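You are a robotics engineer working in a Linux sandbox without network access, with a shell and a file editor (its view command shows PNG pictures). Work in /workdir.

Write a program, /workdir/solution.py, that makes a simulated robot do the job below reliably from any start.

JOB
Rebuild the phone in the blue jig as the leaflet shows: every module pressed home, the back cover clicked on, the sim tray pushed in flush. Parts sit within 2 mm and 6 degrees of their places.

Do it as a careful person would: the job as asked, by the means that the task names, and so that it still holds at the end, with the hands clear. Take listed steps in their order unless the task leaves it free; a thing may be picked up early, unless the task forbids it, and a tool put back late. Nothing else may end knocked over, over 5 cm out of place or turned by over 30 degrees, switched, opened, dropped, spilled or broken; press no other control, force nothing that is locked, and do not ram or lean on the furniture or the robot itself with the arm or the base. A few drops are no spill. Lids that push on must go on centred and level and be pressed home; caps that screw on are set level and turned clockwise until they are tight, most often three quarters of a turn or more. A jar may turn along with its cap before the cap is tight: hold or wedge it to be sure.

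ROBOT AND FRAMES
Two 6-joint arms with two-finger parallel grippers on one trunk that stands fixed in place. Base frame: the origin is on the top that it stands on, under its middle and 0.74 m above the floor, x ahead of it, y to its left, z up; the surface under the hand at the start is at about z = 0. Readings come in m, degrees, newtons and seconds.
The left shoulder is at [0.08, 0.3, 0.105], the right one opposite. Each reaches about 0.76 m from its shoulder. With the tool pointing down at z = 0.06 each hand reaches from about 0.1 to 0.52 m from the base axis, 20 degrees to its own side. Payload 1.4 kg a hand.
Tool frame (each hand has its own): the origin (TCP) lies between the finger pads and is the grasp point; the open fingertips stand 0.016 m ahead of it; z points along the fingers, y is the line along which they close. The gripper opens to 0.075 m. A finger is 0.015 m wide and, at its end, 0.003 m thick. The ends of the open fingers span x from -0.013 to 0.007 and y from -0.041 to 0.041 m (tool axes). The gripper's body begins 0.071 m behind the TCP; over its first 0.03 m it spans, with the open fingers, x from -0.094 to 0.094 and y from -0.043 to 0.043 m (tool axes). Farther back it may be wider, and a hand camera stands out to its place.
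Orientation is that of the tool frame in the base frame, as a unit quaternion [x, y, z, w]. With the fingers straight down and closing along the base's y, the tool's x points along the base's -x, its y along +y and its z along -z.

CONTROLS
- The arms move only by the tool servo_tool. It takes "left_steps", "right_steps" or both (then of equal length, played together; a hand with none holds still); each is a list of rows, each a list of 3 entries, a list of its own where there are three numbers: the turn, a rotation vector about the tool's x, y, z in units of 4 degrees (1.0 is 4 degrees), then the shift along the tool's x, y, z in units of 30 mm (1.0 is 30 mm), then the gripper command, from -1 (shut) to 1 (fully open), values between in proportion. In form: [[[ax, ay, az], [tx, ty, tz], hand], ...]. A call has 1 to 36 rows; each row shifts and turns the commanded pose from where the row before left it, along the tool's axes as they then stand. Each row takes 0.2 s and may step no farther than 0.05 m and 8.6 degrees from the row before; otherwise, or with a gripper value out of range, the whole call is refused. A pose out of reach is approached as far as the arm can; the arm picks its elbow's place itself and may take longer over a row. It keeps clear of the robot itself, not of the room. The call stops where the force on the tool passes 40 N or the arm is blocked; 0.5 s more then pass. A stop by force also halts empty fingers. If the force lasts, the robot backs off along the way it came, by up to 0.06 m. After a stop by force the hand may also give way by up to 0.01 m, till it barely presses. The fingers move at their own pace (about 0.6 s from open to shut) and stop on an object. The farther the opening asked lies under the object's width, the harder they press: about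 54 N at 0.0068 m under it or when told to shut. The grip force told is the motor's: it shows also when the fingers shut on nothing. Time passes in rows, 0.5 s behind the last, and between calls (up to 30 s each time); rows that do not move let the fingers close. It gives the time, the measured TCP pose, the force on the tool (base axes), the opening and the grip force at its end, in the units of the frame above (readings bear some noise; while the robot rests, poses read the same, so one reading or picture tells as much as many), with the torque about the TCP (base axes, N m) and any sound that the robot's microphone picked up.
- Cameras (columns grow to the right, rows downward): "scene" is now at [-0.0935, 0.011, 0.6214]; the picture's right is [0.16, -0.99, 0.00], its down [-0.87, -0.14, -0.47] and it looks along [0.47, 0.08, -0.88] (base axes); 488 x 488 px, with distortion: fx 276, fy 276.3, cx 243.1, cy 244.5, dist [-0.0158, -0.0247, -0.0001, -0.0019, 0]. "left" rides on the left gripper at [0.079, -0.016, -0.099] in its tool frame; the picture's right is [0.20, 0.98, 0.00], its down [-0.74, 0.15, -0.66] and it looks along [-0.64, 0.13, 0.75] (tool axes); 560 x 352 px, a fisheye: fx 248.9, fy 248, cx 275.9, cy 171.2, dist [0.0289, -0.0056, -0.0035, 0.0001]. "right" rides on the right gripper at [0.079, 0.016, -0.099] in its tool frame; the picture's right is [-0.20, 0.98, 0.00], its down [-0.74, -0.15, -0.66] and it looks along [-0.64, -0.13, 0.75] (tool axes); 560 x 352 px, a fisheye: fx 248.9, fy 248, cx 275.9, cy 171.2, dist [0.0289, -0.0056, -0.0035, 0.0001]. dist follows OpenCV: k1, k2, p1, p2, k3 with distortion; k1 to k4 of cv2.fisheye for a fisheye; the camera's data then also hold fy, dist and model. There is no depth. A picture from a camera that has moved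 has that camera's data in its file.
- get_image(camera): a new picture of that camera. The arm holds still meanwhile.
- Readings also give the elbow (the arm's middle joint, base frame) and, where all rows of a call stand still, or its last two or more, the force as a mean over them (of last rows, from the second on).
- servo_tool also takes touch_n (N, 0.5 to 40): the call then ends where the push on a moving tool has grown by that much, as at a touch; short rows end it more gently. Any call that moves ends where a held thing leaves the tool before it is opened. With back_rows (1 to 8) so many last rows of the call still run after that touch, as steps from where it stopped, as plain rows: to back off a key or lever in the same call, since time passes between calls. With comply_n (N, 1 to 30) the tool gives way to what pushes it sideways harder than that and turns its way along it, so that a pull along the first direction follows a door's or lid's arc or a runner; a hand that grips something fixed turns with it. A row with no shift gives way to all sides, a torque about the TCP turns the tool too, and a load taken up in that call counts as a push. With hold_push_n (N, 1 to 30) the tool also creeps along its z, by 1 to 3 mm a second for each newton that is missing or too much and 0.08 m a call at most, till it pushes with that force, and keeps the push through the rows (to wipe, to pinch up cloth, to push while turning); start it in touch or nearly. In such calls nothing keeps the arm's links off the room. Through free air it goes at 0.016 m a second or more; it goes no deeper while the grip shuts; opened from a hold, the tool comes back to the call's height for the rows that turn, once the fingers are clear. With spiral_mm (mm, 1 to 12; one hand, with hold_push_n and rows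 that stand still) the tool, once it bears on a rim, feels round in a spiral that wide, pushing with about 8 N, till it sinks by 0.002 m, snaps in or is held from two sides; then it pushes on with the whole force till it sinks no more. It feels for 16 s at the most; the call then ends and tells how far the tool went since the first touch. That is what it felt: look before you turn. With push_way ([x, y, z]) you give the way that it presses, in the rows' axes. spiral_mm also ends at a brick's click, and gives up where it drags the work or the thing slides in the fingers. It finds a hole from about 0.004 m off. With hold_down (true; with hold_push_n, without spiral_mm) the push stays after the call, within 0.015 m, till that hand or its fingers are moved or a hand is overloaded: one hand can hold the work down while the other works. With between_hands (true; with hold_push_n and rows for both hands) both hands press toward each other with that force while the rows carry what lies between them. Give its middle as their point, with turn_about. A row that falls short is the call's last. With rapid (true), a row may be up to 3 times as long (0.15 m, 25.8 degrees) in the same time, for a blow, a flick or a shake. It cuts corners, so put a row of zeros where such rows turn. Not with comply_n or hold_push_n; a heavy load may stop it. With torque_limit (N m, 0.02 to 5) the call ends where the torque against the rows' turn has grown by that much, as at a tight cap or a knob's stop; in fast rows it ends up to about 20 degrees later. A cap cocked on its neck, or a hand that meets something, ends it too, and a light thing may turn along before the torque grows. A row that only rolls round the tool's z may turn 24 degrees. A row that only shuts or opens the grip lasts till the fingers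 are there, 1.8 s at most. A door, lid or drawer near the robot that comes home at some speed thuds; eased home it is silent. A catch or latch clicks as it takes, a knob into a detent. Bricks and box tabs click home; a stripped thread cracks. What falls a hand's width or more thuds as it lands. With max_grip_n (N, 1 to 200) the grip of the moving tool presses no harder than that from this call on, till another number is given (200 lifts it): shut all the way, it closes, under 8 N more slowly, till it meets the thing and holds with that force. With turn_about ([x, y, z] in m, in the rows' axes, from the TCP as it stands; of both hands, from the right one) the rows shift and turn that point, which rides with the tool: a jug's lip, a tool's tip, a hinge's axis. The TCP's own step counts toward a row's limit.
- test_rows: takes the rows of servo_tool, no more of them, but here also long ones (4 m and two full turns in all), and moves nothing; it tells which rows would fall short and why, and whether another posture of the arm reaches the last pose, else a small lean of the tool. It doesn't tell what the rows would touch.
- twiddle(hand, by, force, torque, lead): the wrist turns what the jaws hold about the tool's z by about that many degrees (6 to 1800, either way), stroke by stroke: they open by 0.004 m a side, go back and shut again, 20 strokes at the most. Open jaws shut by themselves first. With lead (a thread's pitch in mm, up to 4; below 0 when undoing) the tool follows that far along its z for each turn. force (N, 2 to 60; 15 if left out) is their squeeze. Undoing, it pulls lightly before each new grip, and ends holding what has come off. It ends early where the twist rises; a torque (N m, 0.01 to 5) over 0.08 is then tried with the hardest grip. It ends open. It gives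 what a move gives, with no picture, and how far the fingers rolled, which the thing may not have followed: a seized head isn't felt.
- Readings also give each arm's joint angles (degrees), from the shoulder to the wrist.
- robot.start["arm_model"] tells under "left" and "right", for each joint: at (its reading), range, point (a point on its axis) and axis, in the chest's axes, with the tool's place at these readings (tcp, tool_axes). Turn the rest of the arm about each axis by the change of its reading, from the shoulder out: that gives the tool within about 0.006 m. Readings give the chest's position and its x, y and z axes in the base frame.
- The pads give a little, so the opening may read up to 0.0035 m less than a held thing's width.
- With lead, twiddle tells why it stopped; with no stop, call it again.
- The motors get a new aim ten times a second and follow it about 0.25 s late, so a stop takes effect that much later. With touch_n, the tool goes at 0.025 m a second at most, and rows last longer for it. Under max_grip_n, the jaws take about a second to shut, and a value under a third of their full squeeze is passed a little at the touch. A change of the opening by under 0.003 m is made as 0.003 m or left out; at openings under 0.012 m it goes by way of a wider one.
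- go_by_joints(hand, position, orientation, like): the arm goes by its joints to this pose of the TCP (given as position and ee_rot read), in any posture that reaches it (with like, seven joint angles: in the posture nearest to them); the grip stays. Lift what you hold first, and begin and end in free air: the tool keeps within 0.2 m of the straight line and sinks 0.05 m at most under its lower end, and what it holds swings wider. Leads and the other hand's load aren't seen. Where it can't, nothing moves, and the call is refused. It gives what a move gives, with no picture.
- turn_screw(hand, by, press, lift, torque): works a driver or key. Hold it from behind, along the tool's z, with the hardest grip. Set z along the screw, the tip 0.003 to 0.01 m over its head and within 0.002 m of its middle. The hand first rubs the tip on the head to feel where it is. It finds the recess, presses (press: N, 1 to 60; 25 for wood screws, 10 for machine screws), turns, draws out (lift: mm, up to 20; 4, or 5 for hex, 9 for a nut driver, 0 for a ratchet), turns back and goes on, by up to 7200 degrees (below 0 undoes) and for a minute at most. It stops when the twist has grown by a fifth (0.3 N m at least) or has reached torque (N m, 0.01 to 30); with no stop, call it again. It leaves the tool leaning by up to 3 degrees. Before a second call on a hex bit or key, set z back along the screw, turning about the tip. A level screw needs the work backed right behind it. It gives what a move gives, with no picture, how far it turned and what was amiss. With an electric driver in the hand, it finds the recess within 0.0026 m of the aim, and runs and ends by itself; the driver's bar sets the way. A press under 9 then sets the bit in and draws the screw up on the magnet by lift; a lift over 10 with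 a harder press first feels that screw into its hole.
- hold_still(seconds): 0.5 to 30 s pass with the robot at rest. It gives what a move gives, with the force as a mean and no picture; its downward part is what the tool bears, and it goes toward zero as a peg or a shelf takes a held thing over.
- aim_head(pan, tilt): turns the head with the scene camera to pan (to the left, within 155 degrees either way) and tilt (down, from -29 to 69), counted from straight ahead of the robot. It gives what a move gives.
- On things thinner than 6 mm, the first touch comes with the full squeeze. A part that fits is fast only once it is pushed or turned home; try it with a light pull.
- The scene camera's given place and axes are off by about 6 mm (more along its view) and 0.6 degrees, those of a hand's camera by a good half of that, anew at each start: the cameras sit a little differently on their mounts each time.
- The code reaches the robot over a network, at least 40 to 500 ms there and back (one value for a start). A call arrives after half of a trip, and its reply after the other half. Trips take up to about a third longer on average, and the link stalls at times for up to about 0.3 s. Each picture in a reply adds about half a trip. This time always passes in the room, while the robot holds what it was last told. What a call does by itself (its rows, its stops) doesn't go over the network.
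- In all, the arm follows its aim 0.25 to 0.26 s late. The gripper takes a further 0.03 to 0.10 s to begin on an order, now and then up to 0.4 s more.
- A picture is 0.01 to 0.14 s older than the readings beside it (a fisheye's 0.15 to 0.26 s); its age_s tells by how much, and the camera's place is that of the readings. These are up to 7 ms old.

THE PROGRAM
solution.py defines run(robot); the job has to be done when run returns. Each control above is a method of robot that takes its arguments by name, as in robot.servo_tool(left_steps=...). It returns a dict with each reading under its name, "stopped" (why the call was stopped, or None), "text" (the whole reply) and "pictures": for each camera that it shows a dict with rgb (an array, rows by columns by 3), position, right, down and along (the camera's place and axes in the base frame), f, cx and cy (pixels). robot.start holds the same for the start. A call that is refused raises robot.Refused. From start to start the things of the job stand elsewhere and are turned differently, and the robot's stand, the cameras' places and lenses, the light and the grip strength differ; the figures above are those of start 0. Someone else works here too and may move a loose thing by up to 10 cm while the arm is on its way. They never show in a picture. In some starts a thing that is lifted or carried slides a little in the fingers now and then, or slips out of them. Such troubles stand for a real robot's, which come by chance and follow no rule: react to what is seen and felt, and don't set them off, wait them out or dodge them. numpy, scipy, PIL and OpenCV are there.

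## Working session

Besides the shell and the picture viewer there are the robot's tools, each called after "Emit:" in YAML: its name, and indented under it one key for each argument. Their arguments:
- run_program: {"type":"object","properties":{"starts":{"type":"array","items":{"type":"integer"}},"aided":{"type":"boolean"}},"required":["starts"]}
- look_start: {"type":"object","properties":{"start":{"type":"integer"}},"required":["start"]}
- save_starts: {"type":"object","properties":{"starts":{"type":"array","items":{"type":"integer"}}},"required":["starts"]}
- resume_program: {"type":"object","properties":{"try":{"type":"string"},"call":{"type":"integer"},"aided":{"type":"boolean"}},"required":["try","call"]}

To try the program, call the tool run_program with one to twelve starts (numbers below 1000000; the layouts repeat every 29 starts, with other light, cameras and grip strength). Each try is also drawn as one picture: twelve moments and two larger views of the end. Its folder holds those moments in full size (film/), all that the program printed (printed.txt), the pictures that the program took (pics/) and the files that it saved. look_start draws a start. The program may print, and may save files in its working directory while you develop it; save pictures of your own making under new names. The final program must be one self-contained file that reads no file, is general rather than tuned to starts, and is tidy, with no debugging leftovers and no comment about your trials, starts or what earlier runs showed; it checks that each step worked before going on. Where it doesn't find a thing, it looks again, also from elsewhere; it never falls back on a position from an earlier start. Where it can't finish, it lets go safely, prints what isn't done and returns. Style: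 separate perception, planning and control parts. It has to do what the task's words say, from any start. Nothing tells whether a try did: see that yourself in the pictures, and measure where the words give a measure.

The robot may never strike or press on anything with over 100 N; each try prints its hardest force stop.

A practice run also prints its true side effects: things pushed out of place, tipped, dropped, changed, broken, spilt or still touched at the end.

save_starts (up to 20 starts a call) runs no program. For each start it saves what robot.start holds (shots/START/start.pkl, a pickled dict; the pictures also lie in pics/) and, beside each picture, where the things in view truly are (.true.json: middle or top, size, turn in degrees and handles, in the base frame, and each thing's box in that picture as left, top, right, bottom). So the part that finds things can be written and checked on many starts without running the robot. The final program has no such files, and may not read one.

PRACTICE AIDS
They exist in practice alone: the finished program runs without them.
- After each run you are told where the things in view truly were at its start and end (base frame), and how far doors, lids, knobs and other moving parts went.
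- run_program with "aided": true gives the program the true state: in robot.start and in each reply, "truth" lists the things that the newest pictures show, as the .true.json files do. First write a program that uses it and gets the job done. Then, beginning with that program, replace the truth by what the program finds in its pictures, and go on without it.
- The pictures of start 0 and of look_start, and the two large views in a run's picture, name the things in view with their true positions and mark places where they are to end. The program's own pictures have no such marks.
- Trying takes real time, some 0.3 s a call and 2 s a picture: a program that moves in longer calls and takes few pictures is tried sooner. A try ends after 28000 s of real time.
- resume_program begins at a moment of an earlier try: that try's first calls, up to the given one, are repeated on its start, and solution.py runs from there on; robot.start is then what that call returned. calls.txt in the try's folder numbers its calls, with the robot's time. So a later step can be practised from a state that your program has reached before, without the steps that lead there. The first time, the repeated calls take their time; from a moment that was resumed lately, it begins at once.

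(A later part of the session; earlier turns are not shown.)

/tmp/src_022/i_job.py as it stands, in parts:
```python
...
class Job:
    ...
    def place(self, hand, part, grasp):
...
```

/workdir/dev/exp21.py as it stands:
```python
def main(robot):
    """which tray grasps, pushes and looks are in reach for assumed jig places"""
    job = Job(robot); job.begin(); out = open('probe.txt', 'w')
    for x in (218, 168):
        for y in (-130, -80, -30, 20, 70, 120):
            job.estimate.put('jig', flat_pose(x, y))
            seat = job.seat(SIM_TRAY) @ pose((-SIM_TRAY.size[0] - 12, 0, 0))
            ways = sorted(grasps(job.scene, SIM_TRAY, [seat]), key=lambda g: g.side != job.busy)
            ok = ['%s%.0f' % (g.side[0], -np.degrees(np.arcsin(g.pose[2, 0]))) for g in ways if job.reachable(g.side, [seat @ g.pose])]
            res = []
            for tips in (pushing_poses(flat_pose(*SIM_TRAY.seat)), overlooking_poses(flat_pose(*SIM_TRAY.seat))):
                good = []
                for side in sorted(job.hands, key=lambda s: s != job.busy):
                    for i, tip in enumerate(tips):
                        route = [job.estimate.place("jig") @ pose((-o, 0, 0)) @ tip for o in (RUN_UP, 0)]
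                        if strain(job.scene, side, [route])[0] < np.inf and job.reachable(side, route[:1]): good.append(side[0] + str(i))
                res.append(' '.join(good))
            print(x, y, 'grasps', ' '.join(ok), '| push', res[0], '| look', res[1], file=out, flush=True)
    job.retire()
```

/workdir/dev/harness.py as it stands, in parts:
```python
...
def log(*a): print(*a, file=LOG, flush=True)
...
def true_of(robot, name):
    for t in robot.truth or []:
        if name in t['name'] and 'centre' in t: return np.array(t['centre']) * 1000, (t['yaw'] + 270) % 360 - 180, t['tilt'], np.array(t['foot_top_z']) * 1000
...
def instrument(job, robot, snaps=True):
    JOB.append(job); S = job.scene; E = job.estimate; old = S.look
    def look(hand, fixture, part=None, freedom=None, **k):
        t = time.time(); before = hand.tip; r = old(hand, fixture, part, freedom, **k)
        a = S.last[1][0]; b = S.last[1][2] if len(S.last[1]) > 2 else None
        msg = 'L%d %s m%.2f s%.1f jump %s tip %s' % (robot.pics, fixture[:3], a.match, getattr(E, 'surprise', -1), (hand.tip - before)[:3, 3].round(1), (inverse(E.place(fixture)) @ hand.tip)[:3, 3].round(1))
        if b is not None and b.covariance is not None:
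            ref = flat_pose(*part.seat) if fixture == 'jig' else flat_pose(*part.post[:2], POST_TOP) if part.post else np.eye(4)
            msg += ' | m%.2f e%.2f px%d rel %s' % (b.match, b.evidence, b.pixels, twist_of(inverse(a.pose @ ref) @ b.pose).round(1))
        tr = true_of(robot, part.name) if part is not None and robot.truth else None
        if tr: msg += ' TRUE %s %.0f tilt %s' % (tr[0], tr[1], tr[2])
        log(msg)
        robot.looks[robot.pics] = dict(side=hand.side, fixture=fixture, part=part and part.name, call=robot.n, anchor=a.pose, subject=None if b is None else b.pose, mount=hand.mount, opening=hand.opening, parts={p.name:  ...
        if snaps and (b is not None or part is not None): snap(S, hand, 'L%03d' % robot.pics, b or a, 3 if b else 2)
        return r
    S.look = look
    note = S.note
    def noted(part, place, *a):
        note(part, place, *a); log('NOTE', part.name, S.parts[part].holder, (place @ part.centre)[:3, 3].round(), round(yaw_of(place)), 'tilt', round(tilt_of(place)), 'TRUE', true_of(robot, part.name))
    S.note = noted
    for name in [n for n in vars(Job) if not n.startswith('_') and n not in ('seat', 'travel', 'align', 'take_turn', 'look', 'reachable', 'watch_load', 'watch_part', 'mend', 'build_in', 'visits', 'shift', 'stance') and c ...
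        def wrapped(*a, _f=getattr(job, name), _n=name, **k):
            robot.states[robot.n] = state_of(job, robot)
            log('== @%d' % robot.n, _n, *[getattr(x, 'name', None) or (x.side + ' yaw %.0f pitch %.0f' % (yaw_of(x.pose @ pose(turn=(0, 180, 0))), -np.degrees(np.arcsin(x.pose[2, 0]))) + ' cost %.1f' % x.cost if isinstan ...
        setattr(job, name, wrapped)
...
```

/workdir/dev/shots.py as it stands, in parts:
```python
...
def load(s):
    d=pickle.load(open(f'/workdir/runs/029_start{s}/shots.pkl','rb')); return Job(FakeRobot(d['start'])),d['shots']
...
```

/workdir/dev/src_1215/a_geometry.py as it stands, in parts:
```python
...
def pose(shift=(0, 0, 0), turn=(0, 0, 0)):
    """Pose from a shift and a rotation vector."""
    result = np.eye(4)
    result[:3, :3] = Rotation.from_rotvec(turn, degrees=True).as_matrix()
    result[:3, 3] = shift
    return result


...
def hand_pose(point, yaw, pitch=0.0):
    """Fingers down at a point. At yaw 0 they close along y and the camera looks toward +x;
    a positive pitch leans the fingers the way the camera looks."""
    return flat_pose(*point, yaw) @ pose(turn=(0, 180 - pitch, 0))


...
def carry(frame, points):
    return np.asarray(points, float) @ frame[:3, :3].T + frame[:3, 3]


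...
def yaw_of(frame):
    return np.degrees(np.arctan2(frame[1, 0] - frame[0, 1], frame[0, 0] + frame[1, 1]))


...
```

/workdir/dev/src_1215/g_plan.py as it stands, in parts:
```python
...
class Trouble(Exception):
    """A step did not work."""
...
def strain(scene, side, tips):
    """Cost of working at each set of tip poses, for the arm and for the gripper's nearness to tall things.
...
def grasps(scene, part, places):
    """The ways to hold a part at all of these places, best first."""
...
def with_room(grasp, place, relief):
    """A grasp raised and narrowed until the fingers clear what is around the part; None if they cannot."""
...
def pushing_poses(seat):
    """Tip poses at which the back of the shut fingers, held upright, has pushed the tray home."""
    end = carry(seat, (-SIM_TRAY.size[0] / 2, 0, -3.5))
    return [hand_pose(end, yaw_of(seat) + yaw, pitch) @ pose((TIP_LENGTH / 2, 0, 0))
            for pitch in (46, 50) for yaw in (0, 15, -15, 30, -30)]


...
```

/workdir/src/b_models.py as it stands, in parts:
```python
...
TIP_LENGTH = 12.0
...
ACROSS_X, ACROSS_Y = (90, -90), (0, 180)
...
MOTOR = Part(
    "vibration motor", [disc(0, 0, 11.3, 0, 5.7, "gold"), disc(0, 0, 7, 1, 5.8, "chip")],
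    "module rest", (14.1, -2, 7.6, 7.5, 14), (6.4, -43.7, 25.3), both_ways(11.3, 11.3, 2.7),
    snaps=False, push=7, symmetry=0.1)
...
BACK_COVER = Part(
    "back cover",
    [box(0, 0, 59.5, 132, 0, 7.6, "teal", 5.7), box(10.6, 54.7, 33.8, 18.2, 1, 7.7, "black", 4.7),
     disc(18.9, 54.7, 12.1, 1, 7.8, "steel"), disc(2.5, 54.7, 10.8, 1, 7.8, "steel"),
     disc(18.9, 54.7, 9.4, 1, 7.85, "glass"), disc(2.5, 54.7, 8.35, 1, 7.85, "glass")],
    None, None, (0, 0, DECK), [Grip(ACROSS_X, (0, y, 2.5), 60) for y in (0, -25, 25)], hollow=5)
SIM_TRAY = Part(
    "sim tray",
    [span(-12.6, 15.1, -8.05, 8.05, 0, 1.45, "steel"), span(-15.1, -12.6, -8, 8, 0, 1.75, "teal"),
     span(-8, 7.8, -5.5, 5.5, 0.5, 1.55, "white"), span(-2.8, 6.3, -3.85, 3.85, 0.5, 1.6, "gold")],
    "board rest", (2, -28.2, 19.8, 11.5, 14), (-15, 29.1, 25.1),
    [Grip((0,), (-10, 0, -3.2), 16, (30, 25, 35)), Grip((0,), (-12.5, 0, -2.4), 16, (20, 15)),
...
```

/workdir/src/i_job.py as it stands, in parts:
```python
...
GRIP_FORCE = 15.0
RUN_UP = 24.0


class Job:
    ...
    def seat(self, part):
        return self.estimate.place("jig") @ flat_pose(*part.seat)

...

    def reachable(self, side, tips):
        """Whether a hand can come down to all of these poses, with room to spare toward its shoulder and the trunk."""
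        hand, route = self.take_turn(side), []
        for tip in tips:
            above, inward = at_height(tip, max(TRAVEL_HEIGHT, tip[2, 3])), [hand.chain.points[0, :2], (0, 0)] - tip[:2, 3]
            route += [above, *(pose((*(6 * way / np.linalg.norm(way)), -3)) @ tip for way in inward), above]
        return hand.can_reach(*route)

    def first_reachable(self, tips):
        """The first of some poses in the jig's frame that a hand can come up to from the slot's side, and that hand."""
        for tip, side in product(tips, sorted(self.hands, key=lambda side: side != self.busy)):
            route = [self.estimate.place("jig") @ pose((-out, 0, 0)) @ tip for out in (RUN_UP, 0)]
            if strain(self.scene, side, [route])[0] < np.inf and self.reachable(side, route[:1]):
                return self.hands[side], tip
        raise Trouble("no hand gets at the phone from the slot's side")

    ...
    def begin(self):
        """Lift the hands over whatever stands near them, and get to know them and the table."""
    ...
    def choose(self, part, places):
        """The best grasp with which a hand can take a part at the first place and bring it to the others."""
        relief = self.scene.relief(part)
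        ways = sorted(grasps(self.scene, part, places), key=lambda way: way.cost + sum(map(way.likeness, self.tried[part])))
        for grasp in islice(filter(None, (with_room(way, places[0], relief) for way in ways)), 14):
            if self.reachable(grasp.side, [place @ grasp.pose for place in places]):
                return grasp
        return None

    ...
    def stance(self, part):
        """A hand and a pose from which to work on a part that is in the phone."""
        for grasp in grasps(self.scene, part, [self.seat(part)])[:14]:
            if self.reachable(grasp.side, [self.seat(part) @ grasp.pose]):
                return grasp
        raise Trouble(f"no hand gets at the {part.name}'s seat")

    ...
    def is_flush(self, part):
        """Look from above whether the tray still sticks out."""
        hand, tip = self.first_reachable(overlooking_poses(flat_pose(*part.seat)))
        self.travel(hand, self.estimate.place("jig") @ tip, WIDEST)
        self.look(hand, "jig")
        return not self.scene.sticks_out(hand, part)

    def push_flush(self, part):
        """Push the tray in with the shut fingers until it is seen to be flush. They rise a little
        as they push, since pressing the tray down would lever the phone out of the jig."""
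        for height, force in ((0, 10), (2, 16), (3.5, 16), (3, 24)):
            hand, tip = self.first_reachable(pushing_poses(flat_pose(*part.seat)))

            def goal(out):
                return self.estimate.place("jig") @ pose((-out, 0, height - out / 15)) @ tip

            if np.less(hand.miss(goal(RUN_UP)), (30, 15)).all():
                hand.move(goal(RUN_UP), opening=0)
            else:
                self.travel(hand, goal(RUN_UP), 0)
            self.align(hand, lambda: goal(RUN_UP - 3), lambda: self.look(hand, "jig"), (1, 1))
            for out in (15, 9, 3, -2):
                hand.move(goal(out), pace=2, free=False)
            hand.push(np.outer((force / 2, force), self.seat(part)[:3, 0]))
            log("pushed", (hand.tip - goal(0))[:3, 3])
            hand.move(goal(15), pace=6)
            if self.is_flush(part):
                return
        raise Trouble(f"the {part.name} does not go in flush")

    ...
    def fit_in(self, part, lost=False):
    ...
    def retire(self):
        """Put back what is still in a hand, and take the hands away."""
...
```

```bash
cd /workdir && python - <<'E'
def sub(path, pairs):
    s=open(path).read()
    for a,b in pairs:
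        assert s.count(a)==1,(path,a[:60],s.count(a))
        s=s.replace(a,b)
    open(path,'w').write(s)
sub('src/g_plan.py',[
('''    """Tip poses at which the back of the shut fingers, held upright, has pushed the tray home."""
    end = carry(seat, (-SIM_TRAY.size[0] / 2, 0, -3.5))
    return [hand_pose(end, yaw_of(seat) + yaw, pitch) @ pose((TIP_LENGTH / 2, 0, 0))
            for pitch in (46, 50) for yaw in (0, 15, -15, 30, -30)]
''','''    """Tip poses at which the back of the shut fingers, or else their side, stands upright and has pushed the tray home."""
    end = seat @ pose((-SIM_TRAY.size[0] / 2, 0, -3.5))
    return ([end @ hand_pose((0, 0, 0), yaw, pitch) @ pose((TIP_LENGTH / 2, 0, 0))
             for pitch in (46, 50) for yaw in (0, 15, -15, 30, -30)] +
            [end @ pose(turn=(0, -13, 0)) @ hand_pose((-2.7, 0, 0), yaw, pitch) for pitch in (0, 10, -10) for yaw in ACROSS_X])
''')])
E
cat > dev/exp22.py <<'E'
def main(robot):
    """motor, cover and tray; the tray is pushed with the side of the fingers"""
    global pushing_poses
    old = pushing_poses; pushing_poses = lambda seat: old(seat)[10:]
    job = Job(robot); instrument(job, robot, False); job.begin()
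    try:
        for part in (MOTOR, BACK_COVER, SIM_TRAY):
            job.fit_in(part); job.sounds.clear()
            log('RESULT', part.name, true_of(robot, part.name), true_of(robot, 'phone frame'))
    except (Trouble, robot.Refused) as t:
        log('STOPPED', t); print('STOPPED', t)
    job.retire()
E
./build.sh exp22
```

```text
(no output)
```

Emit:
run_program:
  starts: [145,149,164,160]
  aided: true

```text
start 145: the program ran to its end; ended at 262 s after 174 calls; force stops 0; side effects: none; picture: runs/041_start145/film.png
truly, at the start (base frame, m): earpiece middle [0.332, 0.247, 0.017], turned -90.0 degrees; phone battery middle [0.162, -0.096, 0.017], turned -91.0 degrees; loaded sim tray middle [0.274, 0.221, 0.015], turned -90.0 degrees; main board middle [0.227, 0.279, 0.016], turned -90.0 degrees; shield plate middle [0.217, 0.221, 0.015], turned -90.0 degrees; radio shield middle [0.332, 0.209, 0.015], turned -90.0 degrees; large camera middle [0.29, 0.285, 0.018], turned -90.0 degrees; small camera middle [0.332, 0.285, 0.018], turned -90.0 degrees; port board middle [0.162, -0.162, 0.016], turned -91.0 degrees; loudspeaker middle [0.221, -0.163, 0.017], turned -91.0 degrees; link strip middle [0.268, -0.118, 0.017], turned -91.0 degrees; back cover middle [0.314, 0.092, 0.004], turned 84.0 degrees; thumb nut middle [0.378, 0.44, 0.015], turned 90.0 degrees; board rest middle [0.272, 0.249, 0.008], turned -90.0 degrees; thumb nut middle [0.318, 0.44, 0.015], turned 90.0 degrees; beeper middle [0.262, 0.444, 0.014], turned -90.0 degrees
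truly, at the end (base frame, m): earpiece middle [0.332, 0.247, 0.017], turned -90.0 degrees; phone battery middle [0.162, -0.096, 0.017], turned -91.0 degrees; loaded sim tray middle [0.203, 0.099, 0.025], turned -90.0 degrees; main board middle [0.227, 0.279, 0.016], turned -90.0 degrees; shield plate middle [0.217, 0.221, 0.015], turned -90.0 degrees; radio shield middle [0.332, 0.209, 0.015], turned -90.0 degrees; large camera middle [0.29, 0.285, 0.018], turned -90.0 degrees; small camera middle [0.332, 0.285, 0.018], turned -90.0 degrees; port board middle [0.162, -0.162, 0.016], turned -91.0 degrees; loudspeaker middle [0.221, -0.163, 0.017], turned -91.0 degrees; link strip middle [0.268, -0.118, 0.017], turned -91.0 degrees; back cover middle [0.218, 0.07, 0.031], turned -90.0 degrees; board rest middle [0.272, 0.249, 0.008], turned -90.0 degrees; coin battery middle [0.232, 0.444, 0.016], turned -90.0 degrees; beeper middle [0.262, 0.444, 0.014], turned -90.0 degrees; thumb nut middle [0.318, 0.44, 0.015], turned 90.0 degrees
Trouble with the back cover: the left hand did not get through: stopped in row 5 (left hand): the held thing left the tool; the commanded pose is now the measured one

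start 149: the program ran to its end; ended at 220 s after 165 calls; force stops 0; side effects: none; picture: runs/041_start149/film.png
truly, at the start (base frame, m): earpiece middle [0.407, 0.189, 0.017], turned -76.0 degrees; vibration motor middle [0.27, -0.243, 0.017], turned -82.0 degrees; phone battery middle [0.207, -0.225, 0.017], turned -82.0 degrees; loaded sim tray middle [0.357, 0.15, 0.015], turned -76.0 degrees; main board middle [0.298, 0.195, 0.016], turned -76.0 degrees; shield plate middle [0.302, 0.136, 0.015], turned -76.0 degrees; radio shield middle [0.417, 0.153, 0.015], turned -76.0 degrees; large camera middle [0.357, 0.216, 0.018], turned -76.0 degrees; small camera middle [0.398, 0.226, 0.018], turned -76.0 degrees; port board middle [0.217, -0.291, 0.016], turned -82.0 degrees; loudspeaker middle [0.275, -0.283, 0.017], turned -82.0 degrees; link strip middle [0.314, -0.231, 0.017], turned -82.0 degrees; back cover middle [0.392, -0.051, 0.004], turned 77.0 degrees; thumb nut middle [0.368, 0.34, 0.015], turned 90.0 degrees; thumb nut middle [0.428, 0.34, 0.015], turned 90.0 degrees; beeper middle [0.312, 0.344, 0.014], turned -90.0 degrees
truly, at the end (base frame, m): earpiece middle [0.407, 0.189, 0.017], turned -76.0 degrees; phone battery middle [0.207, -0.225, 0.017], turned -82.0 degrees; loaded sim tray middle [0.253, -0.001, 0.025], turned -90.0 degrees; main board middle [0.298, 0.195, 0.016], turned -76.0 degrees; shield plate middle [0.302, 0.136, 0.015], turned -76.0 degrees; radio shield middle [0.417, 0.153, 0.015], turned -76.0 degrees; large camera middle [0.357, 0.216, 0.018], turned -76.0 degrees; small camera middle [0.398, 0.226, 0.018], turned -76.0 degrees; port board middle [0.217, -0.291, 0.016], turned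 -82.0 degrees; loudspeaker middle [0.275, -0.283, 0.017], turned -82.0 degrees; link strip middle [0.314, -0.231, 0.017], turned -82.0 degrees; back cover middle [0.268, -0.03, 0.031], turned -90.0 degrees; socket clamp middle [0.222, 0.358, 0.016], turned -90.0 degrees; coin battery middle [0.282, 0.344, 0.016], turned -90.0 degrees; hard disk middle [0.31, 0.42, 0.056], turned 0.0 degrees; beeper middle [0.312, 0.344, 0.014], turned -90.0 degrees

start 164: the program ran to its end; ended at 301 s after 199 calls; force stops 0; side effects: none; picture: runs/041_start164/film.png
truly, at the start (base frame, m): earpiece middle [0.276, 0.194, 0.017], turned -107.0 degrees; phone battery middle [0.166, -0.158, 0.017], turned -86.0 degrees; loaded sim tray middle [0.213, 0.186, 0.015], turned -107.0 degrees; main board middle [0.184, 0.255, 0.016], turned -107.0 degrees; shield plate middle [0.158, 0.202, 0.015], turned -107.0 degrees; radio shield middle [0.265, 0.158, 0.015], turned -107.0 degrees; large camera middle [0.247, 0.243, 0.018], turned -107.0 degrees; small camera middle [0.287, 0.23, 0.018], turned -107.0 degrees; port board middle [0.172, -0.224, 0.016], turned -86.0 degrees; loudspeaker middle [0.231, -0.22, 0.017], turned -86.0 degrees; link strip middle [0.273, -0.17, 0.017], turned -86.0 degrees; back cover middle [0.332, -0.031, 0.004], turned 31.0 degrees; thumb nut middle [0.378, 0.39, 0.015], turned 90.0 degrees; thumb nut middle [0.318, 0.39, 0.015], turned 90.0 degrees; beeper middle [0.262, 0.394, 0.014], turned -90.0 degrees; coin battery middle [0.232, 0.394, 0.016], turned -90.0 degrees
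truly, at the end (base frame, m): earpiece middle [0.276, 0.194, 0.017], turned -107.0 degrees; phone battery middle [0.166, -0.158, 0.017], turned -86.0 degrees; loaded sim tray middle [0.203, 0.049, 0.025], turned -90.0 degrees; main board middle [0.184, 0.255, 0.016], turned -107.0 degrees; shield plate middle [0.158, 0.202, 0.015], turned -107.0 degrees; radio shield middle [0.265, 0.158, 0.015], turned -107.0 degrees; large camera middle [0.247, 0.243, 0.018], turned -107.0 degrees; small camera middle [0.287, 0.23, 0.018], turned -107.0 degrees; port board middle [0.172, -0.224, 0.016], turned -86.0 degrees; loudspeaker middle [0.231, -0.22, 0.017], turned -86.0 degrees; link strip middle [0.273, -0.17, 0.017], turned -86.0 degrees; back cover middle [0.218, 0.02, 0.031], turned -90.0 degrees; coin battery middle [0.232, 0.394, 0.016], turned -90.0 degrees; beeper middle [0.262, 0.394, 0.014], turned -90.0 degrees; thumb nut middle [0.318, 0.39, 0.015], turned 90.0 degrees; socket clamp middle [0.172, 0.408, 0.016], turned -90.0 degrees
Trouble with the sim tray: the left hand did not get through: out of reach
Trouble with the sim tray: the left hand did not get through: out of reach

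start 160: the program ran to its end; ended at 224 s after 188 calls; force stops 0; side effects: none; picture: runs/041_start160/film.png
truly, at the start (base frame, m): earpiece middle [0.355, 0.178, 0.017], turned -87.0 degrees; vibration motor middle [0.341, -0.191, 0.017], turned -94.0 degrees; phone battery middle [0.283, -0.16, 0.017], turned -94.0 degrees; loaded sim tray middle [0.298, 0.149, 0.015], turned -87.0 degrees; main board middle [0.248, 0.205, 0.016], turned -87.0 degrees; shield plate middle [0.241, 0.147, 0.015], turned -87.0 degrees; radio shield middle [0.356, 0.14, 0.015], turned -87.0 degrees; large camera middle [0.311, 0.214, 0.018], turned -87.0 degrees; small camera middle [0.353, 0.216, 0.018], turned -87.0 degrees; port board middle [0.279, -0.226, 0.016], turned -94.0 degrees; loudspeaker middle [0.338, -0.231, 0.017], turned -94.0 degrees; link strip middle [0.387, -0.188, 0.017], turned -94.0 degrees; back cover middle [0.169, 0.037, 0.004], turned -175.0 degrees; thumb nut middle [0.418, 0.34, 0.015], turned 90.0 degrees; beeper middle [0.362, 0.344, 0.014], turned -90.0 degrees; coin battery middle [0.332, 0.344, 0.016], turned -90.0 degrees
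truly, at the end (base frame, m): earpiece middle [0.355, 0.178, 0.017], turned -87.0 degrees; phone battery middle [0.283, -0.16, 0.017], turned -94.0 degrees; loaded sim tray middle [0.303, -0.001, 0.025], turned -90.0 degrees; main board middle [0.248, 0.205, 0.016], turned -87.0 degrees; shield plate middle [0.241, 0.147, 0.015], turned -87.0 degrees; radio shield middle [0.356, 0.14, 0.015], turned -87.0 degrees; large camera middle [0.311, 0.214, 0.018], turned -87.0 degrees; small camera middle [0.353, 0.216, 0.018], turned -87.0 degrees; port board middle [0.279, -0.226, 0.016], turned -94.0 degrees; loudspeaker middle [0.338, -0.231, 0.017], turned -94.0 degrees; link strip middle [0.387, -0.188, 0.017], turned -94.0 degrees; back cover middle [0.318, -0.03, 0.031], turned -90.0 degrees; socket clamp middle [0.272, 0.358, 0.016], turned -90.0 degrees; coin battery middle [0.332, 0.344, 0.016], turned -90.0 degrees; chip rest middle [0.308, 0.39, 0.01], turned -90.0 degrees; processor middle [0.266, 0.43, 0.017], turned -90.0 degrees
```

```bash
cd /workdir && for d in runs/041_*; do echo $d; grep "^pushed\|^protrusion\|RESULT\|TROUBLE\|^HOME\|pop\|pick sim" $d/log.txt | cut -c1-150; done
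```

```text
runs/041_start145
HOME vibration motor 3 [ 0.07 -0.24  0.  ] (array([224.,  26.,  28.]), 0.0, 0, array([25., 31.]))
RESULT vibration motor (array([224.,  26.,  28.]), 0.0, 0, array([25., 31.])) (array([218.,  70.,  26.]), 0.0, 0, array([22., 30.]))
TROUBLE back cover the left hand did not get through: stopped in row 5 (left hand): the held thing left the tool; the commanded pose is now the measur
RESULT back cover (array([218.,  70.,  31.]), 0.0, 0, array([28., 35.])) (array([218.,  70.,  26.]), 0.0, 0, array([22., 30.]))
== @105 pick sim tray left yaw 0 pitch 30 cost 0.0 wall 226
pushed [ 0.79  0.27 -0.32]
protrusion [ 0.1  -0.18 -0.41 -0.57 -0.56 -0.55 -0.52 -0.52 -0.57 -0.64 -0.7  -0.74 -0.77 -0.76 -0.68 -0.56 -0.46 -0.41 -0.41 -0.46 -0.5  -0.69 -0.9 ]
RESULT sim tray (array([203.,  99.,  25.]), 0.0, 0, array([25., 26.])) (array([218.,  70.,  26.]), 0.0, 0, array([22., 30.]))
runs/041_start149
HOME vibration motor 3 [-0.21  0.25 -0.01] (array([274., -73.,  28.]), 0.0, 0, array([25., 31.]))
RESULT vibration motor (array([274., -73.,  28.]), 0.0, 0, array([25., 31.])) (array([268., -30.,  26.]), 0.0, 0, array([22., 30.]))
RESULT back cover (array([268., -30.,  31.]), 0.0, 0, array([28., 35.])) (array([268., -30.,  26.]), 0.0, 0, array([22., 30.]))
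== @110 pick sim tray left yaw 0 pitch 30 cost 0.0 wall 190
pushed [ 0.7   0.33 -0.58]
protrusion [ 0.16 -0.13 -0.36 -0.56 -0.61 -0.56 -0.5  -0.46 -0.49 -0.57 -0.66 -0.7  -0.74 -0.73 -0.68 -0.58 -0.48 -0.42 -0.39 -0.44 -0.49 -0.65 -0.88]
RESULT sim tray (array([253.,  -1.,  25.]), 0.0, 0, array([25., 26.])) (array([268., -30.,  26.]), 0.0, 0, array([22., 30.]))
runs/041_start160
HOME vibration motor 3 [ 0.32 -0.5  -0.09] (array([325., -74.,  28.]), 2.0, 0, array([25., 31.]))
RESULT vibration motor (array([325., -74.,  28.]), 2.0, 0, array([25., 31.])) (array([318., -30.,  26.]), 0.0, 0, array([22., 30.]))
RESULT back cover (array([318., -30.,  31.]), 0.0, 0, array([28., 35.])) (array([318., -30.,  26.]), 0.0, 0, array([22., 30.]))
== @101 pick sim tray left yaw 0 pitch 30 cost 0.0 wall 164
pushed [ 0.45 -0.77 -2.38]
protrusion [ 0.05 -0.2  -0.38 -0.46 -0.43 -0.38 -0.32 -0.33 -0.42 -0.51 -0.57 -0.59 -0.61 -0.59 -0.54 -0.45 -0.38 -0.34 -0.34 -0.39 -0.52 -0.74 -0.88]
RESULT sim tray (array([303.,  -1.,  25.]), 0.0, 0, array([25., 26.])) (array([318., -30.,  26.]), 0.0, 0, array([22., 30.]))
runs/041_start164
HOME vibration motor 3 [-0.01  0.23  0.02] (array([224., -23.,  28.]), 0.0, 0, array([25., 31.]))
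RESULT vibration motor (array([224., -23.,  28.]), 0.0, 0, array([25., 31.])) (array([218.,  20.,  26.]), 0.0, 0, array([22., 30.]))
RESULT back cover (array([218.,  20.,  31.]), 0.0, 0, array([28., 35.])) (array([218.,  20.,  26.]), 0.0, 0, array([22., 30.]))
== @95 pick sim tray left yaw 0 pitch 25 cost 4.0 wall 181
TROUBLE sim tray the left hand did not get through: out of reach
TROUBLE sim tray the left hand did not get through: out of reach
== @134 pick sim tray left yaw 0 pitch 15 cost 14.0 wall 281
pushed [ 1.68 -0.61 -0.56]
protrusion [ 0.16 -0.12 -0.31 -0.47 -0.56 -0.54 -0.53 -0.51 -0.52 -0.58 -0.64 -0.67 -0.7  -0.71 -0.69 -0.62 -0.51 -0.43 -0.39 -0.4  -0.46 -0.54 -0.78]
RESULT sim tray (array([203.,  49.,  25.]), 0.0, 0, array([25., 26.])) (array([218.,  20.,  26.]), 0.0, 0, array([22., 30.]))
```

```bash
cd /workdir && awk '/fit_in sim/{f=1} f' runs/041_start164/log.txt | grep -v "^afar\|picture\|^drift" | cut -c1-170 | sed -n 1,30p; python - <<'E'
import pickle,numpy as np
from scipy.spatial.transform import Rotation as R
np.set_printoptions(precision=1,suppress=True)
rec=pickle.load(open('/workdir/runs/041_start164/rec.pkl','rb'))['rec']
last=None
for n,(name,k,r) in enumerate(rec):
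    if 90<=n<116 and name in('test_rows','servo_tool') and 'left_steps' in k and (name=='test_rows' or 'out of reach' in r['text']):
        p=np.array(last['left_position'])*1000; q=R.from_quat(last['left_ee_rot']); out=[]
        for a,t,g in k['left_steps']:
            p=p+q.apply(np.array(t)*30); q=q*R.from_rotvec(np.array(a)*4,degrees=True); out.append((p.copy(),np.degrees(np.arcsin(q.as_matrix()[0,2]))))
        print(n+1,name,[(tuple(a.round().astype(int).tolist()),round(b)) for a,b in out[-5:]], [l for l in r['text'].split('\n') if 'reach' in l or 'short' in l][0][:260])
    if 'left_position' in r: last=r
E
```

```text
== @93 fit_in sim tray wall 180
== @93 fetch sim tray wall 180
== @93 choose sim tray  wall 180
   #94 test left hand would fall short: row 7, 8 (row 7: the arm would meet the robot's body; short by 0.007 m and 0.0 degrees; another posture of the arm reaches
   #95 test every row is in reach
== @95 pick sim tray left yaw 0 pitch 25 cost 4.0 wall 181
   #96 servo left rows 14  t=139.0 F=[0.2, -0.9, 0.1] op=26.0 gf=0.1 
L24 boa m0.80 s1.8 jump [-1.1  0.9 -3.6] tip [ -0.  -30.3  50.3] | m0.92 e0.74 px1169 rel [ 0.4  0.   0.  -0.  -0.  -0.2] TRUE [213. 186.  15.] -17 tilt 0
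   #98 servo left rows 2  t=141.0 F=[0.5, 0.1, 0.8] op=26.0 gf=0.0 
L25 boa m0.82 s2.4 jump [-0.1  0.2 -0.1] tip [ -8.2 -29.5  23.4] | m0.90 e0.69 px1079 rel [ 0.3  0.   0.  -0.  -0.   0.2] TRUE [213. 186.  15.] -17 tilt 0
   #100 servo left rows 3  t=143.0 F=[-1.2, 1.5, -1.7] op=26.0 gf=0.3 
L26 boa m0.80 s1.8 jump [0.3 0.3 0.1] tip [ -8.2 -27.8  12.4] | m0.82 e0.61 px1042 rel [ 0.4  0.   0.  -0.  -0.   0.1] TRUE [213. 186.  15.] -17 tilt 0
   #102 servo left rows 4 {'max_grip_n': 15.0} t=145.1 F=[-0.2, -0.4, 0.3] op=15.2 gf=14.3 
held off [ 0.67  0.    0.89 -0.    0.4   0.  ]
   #103 servo left rows 4  t=146.6 F=[-1.2, 0.0, -0.6] op=15.2 gf=13.8 
== @103 insert sim tray wall 194
   #104 servo left rows 4  t=148.1 F=[-1.0, -1.0, -0.5] op=15.2 gf=14.1 
   #105 servo left rows 8  t=150.3 F=[0.2, -0.1, 0.6] op=15.2 gf=13.8 
L27 jig m0.78 s2.9 jump [-0.5  1.4  0.2] tip [-71.8  31.7  23.8] | m0.85 e0.62 px517 rel [-46.4   2.4   1.6   0.8  -0.5  -0.2] TRUE [158.  51.  26.] 0 tilt 2
   #107 servo left rows 3  t=152.0 F=[-1.0, 1.0, 0.9] op=15.2 gf=14.2 NOTE ["left hand out of reach, approached as far as the arm can: row 1 (row 1: the arm would meet th
TROUBLE sim tray the left hand did not get through: out of reach
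== @107 recover sim tray wall 202
   #108 servo left rows 4 {'max_grip_n': 15.0} t=153.5 F=[-0.5, 0.7, 0.9] op=15.2 gf=13.8 
== @108 survey wall 203
   #109 servo left rows 4  t=154.9 F=[-1.2, 1.4, -1.4] op=15.2 gf=14.0 
   #110 servo left rows 14  t=158.4 F=[-0.6, -0.4, 0.0] op=15.2 gf=13.4 
== @111 insert sim tray wall 211
   #112 servo left rows 15  t=163.8 F=[0.9, 0.4, 3.7] op=15.2 gf=14.1 NOTE ["left hand out of reach, approached as far as the arm can: row 14 (row 14: the arm would meet 
TROUBLE sim tray the left hand did not get through: out of reach
== @112 recover sim tray wall 216
94 test_rows [((200, 187, 62), 27), ((140, 52, 63), 28), ((137, 58, 32), 28), ((134, 51, 32), 28), ((140, 52, 63), 28)] left hand would fall short: row 7, 8 (row 7: the arm would meet the robot's body; short by 0.007 m and 0.0 degrees; another posture of the arm reaches the last pose)
95 test_rows [((201, 186, 64), 22), ((141, 52, 64), 23), ((138, 58, 33), 23), ((135, 51, 34), 23), ((141, 52, 64), 23)] every row is in reach
107 servo_tool [((144, 51, 39), 22), ((150, 50, 39), 22), ((150, 50, 39), 22)] left hand out of reach, approached as far as the arm can: row 1 (row 1: the arm would meet the robot's body; short by 0.006 m and 0.0 degrees)
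112 servo_tool [((152, 92, 79), 19), ((144, 70, 72), 21), ((137, 49, 65), 22), ((137, 51, 36), 22), ((137, 51, 36), 22)] left hand out of reach, approached as far as the arm can: row 14 (row 14: the arm would meet the robot's body; short by 0.005 m and 0.0 degrees)
```

```bash
cd /workdir && python - <<'E'
def sub(path, pairs):
    s=open(path).read()
    for a,b in pairs:
        assert s.count(a)==1,(path,a[:60],s.count(a))
        s=s.replace(a,b)
    open(path,'w').write(s)
sub('src/g_plan.py',[
('''    """Tip poses at which the back of the shut fingers, or else their side, stands upright and has pushed the tray home."""
    end = seat @ pose((-SIM_TRAY.size[0] / 2, 0, -3.5))
    return ([end @ hand_pose((0, 0, 0), yaw, pitch) @ pose((TIP_LENGTH / 2, 0, 0))
             for pitch in (46, 50) for yaw in (0, 15, -15, 30, -30)] +
            [end @ pose(turn=(0, -13, 0)) @ hand_pose((-2.7, 0, 0), yaw, pitch) for pitch in (0, 10, -10) for yaw in ACROSS_X])
''','''    """Tip poses at which the side of the shut fingers, held upright, has pushed the tray home."""
    end = seat @ pose((-SIM_TRAY.size[0] / 2, 0, -3.5), (0, -13, 0))
    return [end @ hand_pose((-2.7, 0, 0), yaw, pitch) for pitch in (0, 10, -10) for yaw in ACROSS_X]
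''')])
sub('src/i_job.py',[
('''    def reachable(self, side, tips):
        """Whether a hand can come down to all of these poses, with room to spare toward its shoulder and the trunk."""''',
'''    def reachable(self, side, tips, margin=14):
        """Whether a hand can come down to all of these poses, with a margin toward its shoulder and the trunk."""'''),
('''*(pose((*(6 * way / np.linalg.norm(way)), -3))''','''*(pose((*(margin * way / np.linalg.norm(way)), -3))'''),
('''        for grasp in islice(filter(None, (with_room(way, places[0], relief) for way in ways)), 14):
            if self.reachable(grasp.side, [place @ grasp.pose for place in places]):
''','''        for margin, grasp in product((14, 5), islice(filter(None, (with_room(way, places[0], relief) for way in ways)), 14)):
            if self.reachable(grasp.side, [place @ grasp.pose for place in places], margin):
'''),
('''        for grasp in grasps(self.scene, part, [self.seat(part)])[:14]:
            if self.reachable(grasp.side, [self.seat(part) @ grasp.pose]):
''','''        for margin, grasp in product((14, 5), grasps(self.scene, part, [self.seat(part)])[:14]):
            if self.reachable(grasp.side, [self.seat(part) @ grasp.pose], margin):
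'''),
])
E
sed -i 's/for x in (218, 168):/for x in (218, 168, 368):/' dev/exp21.py; ./build.sh exp21
```

```text
(no output)
```

Emit:
run_program:
  starts: [164]
  aided: true

```text
start 164: the program ran to its end; ended at 197 s after 732 calls; force stops 0; side effects: none; picture: runs/042_start164/film.png
truly, at the start (base frame, m): earpiece middle [0.276, 0.194, 0.017], turned -107.0 degrees; phone battery middle [0.166, -0.158, 0.017], turned -86.0 degrees; loaded sim tray middle [0.213, 0.186, 0.015], turned -107.0 degrees; main board middle [0.184, 0.255, 0.016], turned -107.0 degrees; shield plate middle [0.158, 0.202, 0.015], turned -107.0 degrees; radio shield middle [0.265, 0.158, 0.015], turned -107.0 degrees; large camera middle [0.247, 0.243, 0.018], turned -107.0 degrees; small camera middle [0.287, 0.23, 0.018], turned -107.0 degrees; port board middle [0.172, -0.224, 0.016], turned -86.0 degrees; loudspeaker middle [0.231, -0.22, 0.017], turned -86.0 degrees; link strip middle [0.273, -0.17, 0.017], turned -86.0 degrees; back cover middle [0.332, -0.031, 0.004], turned 31.0 degrees; thumb nut middle [0.378, 0.39, 0.015], turned 90.0 degrees; thumb nut middle [0.318, 0.39, 0.015], turned 90.0 degrees; beeper middle [0.262, 0.394, 0.014], turned -90.0 degrees; coin battery middle [0.232, 0.394, 0.016], turned -90.0 degrees
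truly, at the end (base frame, m): earpiece middle [0.276, 0.194, 0.017], turned -107.0 degrees; vibration motor middle [0.228, -0.18, 0.017], turned -86.0 degrees; phone battery middle [0.166, -0.158, 0.017], turned -86.0 degrees; loaded sim tray middle [0.213, 0.186, 0.015], turned -107.0 degrees; main board middle [0.184, 0.255, 0.016], turned -107.0 degrees; shield plate middle [0.158, 0.202, 0.015], turned -107.0 degrees; radio shield middle [0.265, 0.158, 0.015], turned -107.0 degrees; large camera middle [0.247, 0.243, 0.018], turned -107.0 degrees; small camera middle [0.287, 0.23, 0.018], turned -107.0 degrees; port board middle [0.172, -0.224, 0.016], turned -86.0 degrees; loudspeaker middle [0.231, -0.22, 0.017], turned -86.0 degrees; link strip middle [0.273, -0.17, 0.017], turned -86.0 degrees; back cover middle [0.332, -0.031, 0.004], turned 31.0 degrees; coin battery middle [0.232, 0.394, 0.016], turned -90.0 degrees; beeper middle [0.262, 0.394, 0.014], turned -90.0 degrees; thumb nut middle [0.318, 0.39, 0.015], turned 90.0 degrees
```

```bash
cd /workdir && cut -c1-150 runs/042_start164/probe.txt
```

```text
218 -130 grasps r30 l30 r25 r35 l35 l25 r20 l20 r15 l15 r10 l10 r5 l5 r0 l0 | push l1 l3 r0 r2 r4 | look r0 r1 r2 r3 r4 r5 r6 r7 r8 r9 l0 l1 l2 l4 l5 
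218 -80 grasps l30 l25 l35 l20 l15 l10 l5 l0 r15 r10 r5 r0 | push r0 r2 r4 l1 l3 l5 | look l0 l1 l2 l4 l5 l6 l7 l9 r0 r1 r2 r3 r4 r5 r6 r7 r8
218 -30 grasps r10 r5 r0 l10 l5 l0 | push l1 l3 l5 r0 r2 r4 | look r0 r1 r2 r3 r4 r5 r6 r7 r8 l0 l1 l2 l3 l4 l5 l6 l7 l9
218 20 grasps l15 l10 l5 l0 r30 r25 r35 r20 r15 r10 r5 r0 | push r0 r2 r4 l1 l3 l5 | look l0 l1 l2 l3 l4 l5 l6 l7 l9 r0 r1 r2 r3 r5 r6 r7 r8
218 70 grasps r30 r35 r25 r20 r15 r10 r5 r0 l30 l25 l35 l20 l15 l10 l5 l0 | push l1 l3 l5 r0 r2 | look r0 r1 r2 r3 r5 r6 r7 r8 l0 l1 l2 l3 l4 l5 l6 l7
218 120 grasps l30 l25 l35 l20 l15 l10 l5 l0 r30 r35 r25 r20 r15 r10 r5 r0 | push r2 l5 | look l0 l1 l2 l3 l4 l5 l6 l7 l8 l9 r2 r5 r6 r8
168 -130 grasps r30 r25 r20 r15 r10 r5 r0 l25 l20 l15 l10 l5 l0 | push l1 l3 | look r0 r1 r2 r3 r4 r5 r6 r7 r8 l0 l1 l2 l4 l5 l6 l7 l9
168 -80 grasps l10 l5 l0 r30 r25 r20 | push l1 l5 | look l0 l1 l2 l4 l5 l6 l9 r0 r1 r2 r3 r6 r8
168 -30 grasps  | push  | look r0 r1 r2 r3 r6 r7 r8 l0 l1 l2 l4 l6 l7 l9
168 20 grasps l30 l25 r10 r5 r0 | push r4 | look l0 l1 l2 l4 l7 l9 r0 r1 r2 r3 r5 r7 r8
168 70 grasps r20 r15 r10 r5 r0 l30 l25 l20 l15 l10 l5 l0 | push r0 r2 | look r0 r1 r2 r3 r5 r6 r7 l0 l1 l2 l3 l4 l5 l6 l7 l9
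168 120 grasps r25 r20 r15 r10 r5 r0 | push r2 | look l0 l1 l2 l4 l5 l6 l7 l9 r0 r2 r5 r6 r8
368 -130 grasps r30 r25 r35 r20 r15 r10 r5 r0 l30 l35 l25 l20 l15 l10 l5 | push l3 r0 r2 r4 | look r0 r1 r2 r3 r4 r5 r6 r7 r8 r9 l5 l7 l9
368 -80 grasps l30 l35 l25 l20 l15 l10 l5 l0 r30 r25 r35 r20 r15 r10 r5 r0 | push r0 r2 r4 l1 l3 | look l1 l3 l5 l6 l7 l8 l9 r0 r1 r2 r3 r4 r5 r6 r7 r
368 -30 grasps r30 r25 r35 r20 r15 r10 r5 r0 l30 l25 l35 l20 l15 l10 l5 l0 | push l1 l3 l5 r0 r2 r4 | look r0 r1 r2 r3 r4 r5 r6 r7 r8 r9 l0 l1 l2 l3 l
368 20 grasps l30 l25 l35 l20 l15 l10 l5 l0 r30 r25 r35 r20 r15 r10 r5 r0 | push r0 r2 l1 l3 l5 | look l0 l1 l2 l3 l4 l5 l6 l7 l8 l9 r0 r2 r4 r5 r6 r7
368 70 grasps r30 r35 r25 r20 r15 r10 r5 l30 l25 l35 l20 l15 l10 l5 l0 | push l1 l3 l5 r2 | look r5 r6 r8 l0 l1 l2 l3 l4 l5 l6 l7 l8 l9
368 120 grasps l30 l25 l35 l20 l15 l10 l5 l0 r30 r35 r25 r20 | push l1 l3 l4 l5 | look l0 l1 l2 l3 l4 l5 l6 l7 l8 l9
```

```bash
cd /workdir && python - <<'E'
def sub(path, pairs):
    s=open(path).read()
    for a,b in pairs:
        assert s.count(a)==1,(path,a[:60],s.count(a))
        s=s.replace(a,b)
    open(path,'w').write(s)
sub('src/g_plan.py',[
('''    return [end @ hand_pose((-2.7, 0, 0), yaw, pitch) for pitch in (0, 10, -10) for yaw in ACROSS_X]
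''','''    return [end @ hand_pose((-2.7, 0, 0), yaw, pitch) @ pose((2.5, 0, 0)) for pitch in (0, 10, -10, 20, -20) for yaw in ACROSS_X]
''')])
sub('src/i_job.py',[
('''    def reachable(self, side, tips, margin=14):''','''    def reachable(self, side, tips, margin=MARGINS[0]):'''),
('''RUN_UP = 24.0
''','''RUN_UP = 24.0
MARGINS = (14.0, 5.0)  # of reach: ample and scant
'''),
('''    def first_reachable(self, tips):
        """The first of some poses in the jig's frame that a hand can come up to from the slot's side, and that hand."""
        for tip, side in product(tips, sorted(self.hands, key=lambda side: side != self.busy)):
            route = [self.estimate.place("jig") @ pose((-out, 0, 0)) @ tip for out in (RUN_UP, 0)]
            if strain(self.scene, side, [route])[0] < np.inf and self.reachable(side, route[:1]):
''','''    def first_reachable(self, ways, places):
        """The first of some grasps that its hand can bring to all of these places with ease, or else at all."""
        for margin, grasp in product(MARGINS, islice(ways, 14)):
            if self.reachable(grasp.side, [place @ grasp.pose for place in places], margin):
                return grasp
        return None

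    def from_slot_side(self, tips):
        """The first of some poses in the jig's frame that a hand can come up to from the slot's side, and that hand."""
        for margin, tip, side in product(MARGINS, tips, sorted(self.hands, key=lambda side: side != self.busy)):
            route = [self.estimate.place("jig") @ pose((-out, 0, 0)) @ tip for out in (RUN_UP, 0)]
            if strain(self.scene, side, [route])[0] < np.inf and self.reachable(side, route[:1], margin):
'''),
('''        for margin, grasp in product((14, 5), islice(filter(None, (with_room(way, places[0], relief) for way in ways)), 14)):
            if self.reachable(grasp.side, [place @ grasp.pose for place in places], margin):
                return grasp
        return None
''','''        return self.first_reachable(filter(None, (with_room(way, places[0], relief) for way in ways)), places)
'''),
('''        for margin, grasp in product((14, 5), grasps(self.scene, part, [self.seat(part)])[:14]):
            if self.reachable(grasp.side, [self.seat(part) @ grasp.pose], margin):
                return grasp
        raise Trouble(f"no hand gets at the {part.name}'s seat")
''','''        grasp = self.first_reachable(grasps(self.scene, part, [self.seat(part)]), [self.seat(part)])
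        if grasp is None:
            raise Trouble(f"no hand gets at the {part.name}'s seat")
        return grasp
'''),
('self.first_reachable(overlooking_poses','self.from_slot_side(overlooking_poses'),
('self.first_reachable(pushing_poses','self.from_slot_side(pushing_poses'),
])
E
sed -i "s/'shift', 'stance')/'shift', 'stance', 'first_reachable')/" dev/harness.py
for r in 126 131 132; do echo == $r; grep -A14 "^TROUBLE" runs/039_start$r/log.txt | grep -v "^afar\|^   #\|survey\|^drift" | cut -c1-200 | head -24; done
```

```text
== 126
TROUBLE main board the left hand did not get through: stopped in row 7 (left hand): the held thing left the tool; the commanded pose is now the measured one
== @74 recover main board wall 187
NOTE main board main board [320.  52.   2.] 0 tilt 0 TRUE (array([311., 113.,   8.]), -7.0, 0, array([6., 9.]))
--
TROUBLE back cover the back cover is not where it was
== @678 recover back cover wall 1345
== @680 find back cover  wall 1351
== 131
TROUBLE battery the right hand did not get through: stopped in row 5 (right hand): the held thing left the tool; the commanded pose is now the measured one
== @348 recover battery wall 814
NOTE battery battery [305. -52.   3.] 0 tilt 0 TRUE (array([ 294., -118.,   21.]), 0.0, 31, array([ 6., 36.]))
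--
TROUBLE battery the right hand did not get through: stopped in row 12 (right hand): the held thing left the tool; the commanded pose is now the measured one
== @415 recover battery wall 1034
NOTE battery battery [305. -45.   3.] 0 tilt 0 TRUE (array([261., -60.,   7.]), -8.0, 9, array([ 0., 14.]))
== 132
TROUBLE shield plate the shield plate is not where it was
== @166 recover shield plate wall 404
== @169 find shield plate  wall 415
```

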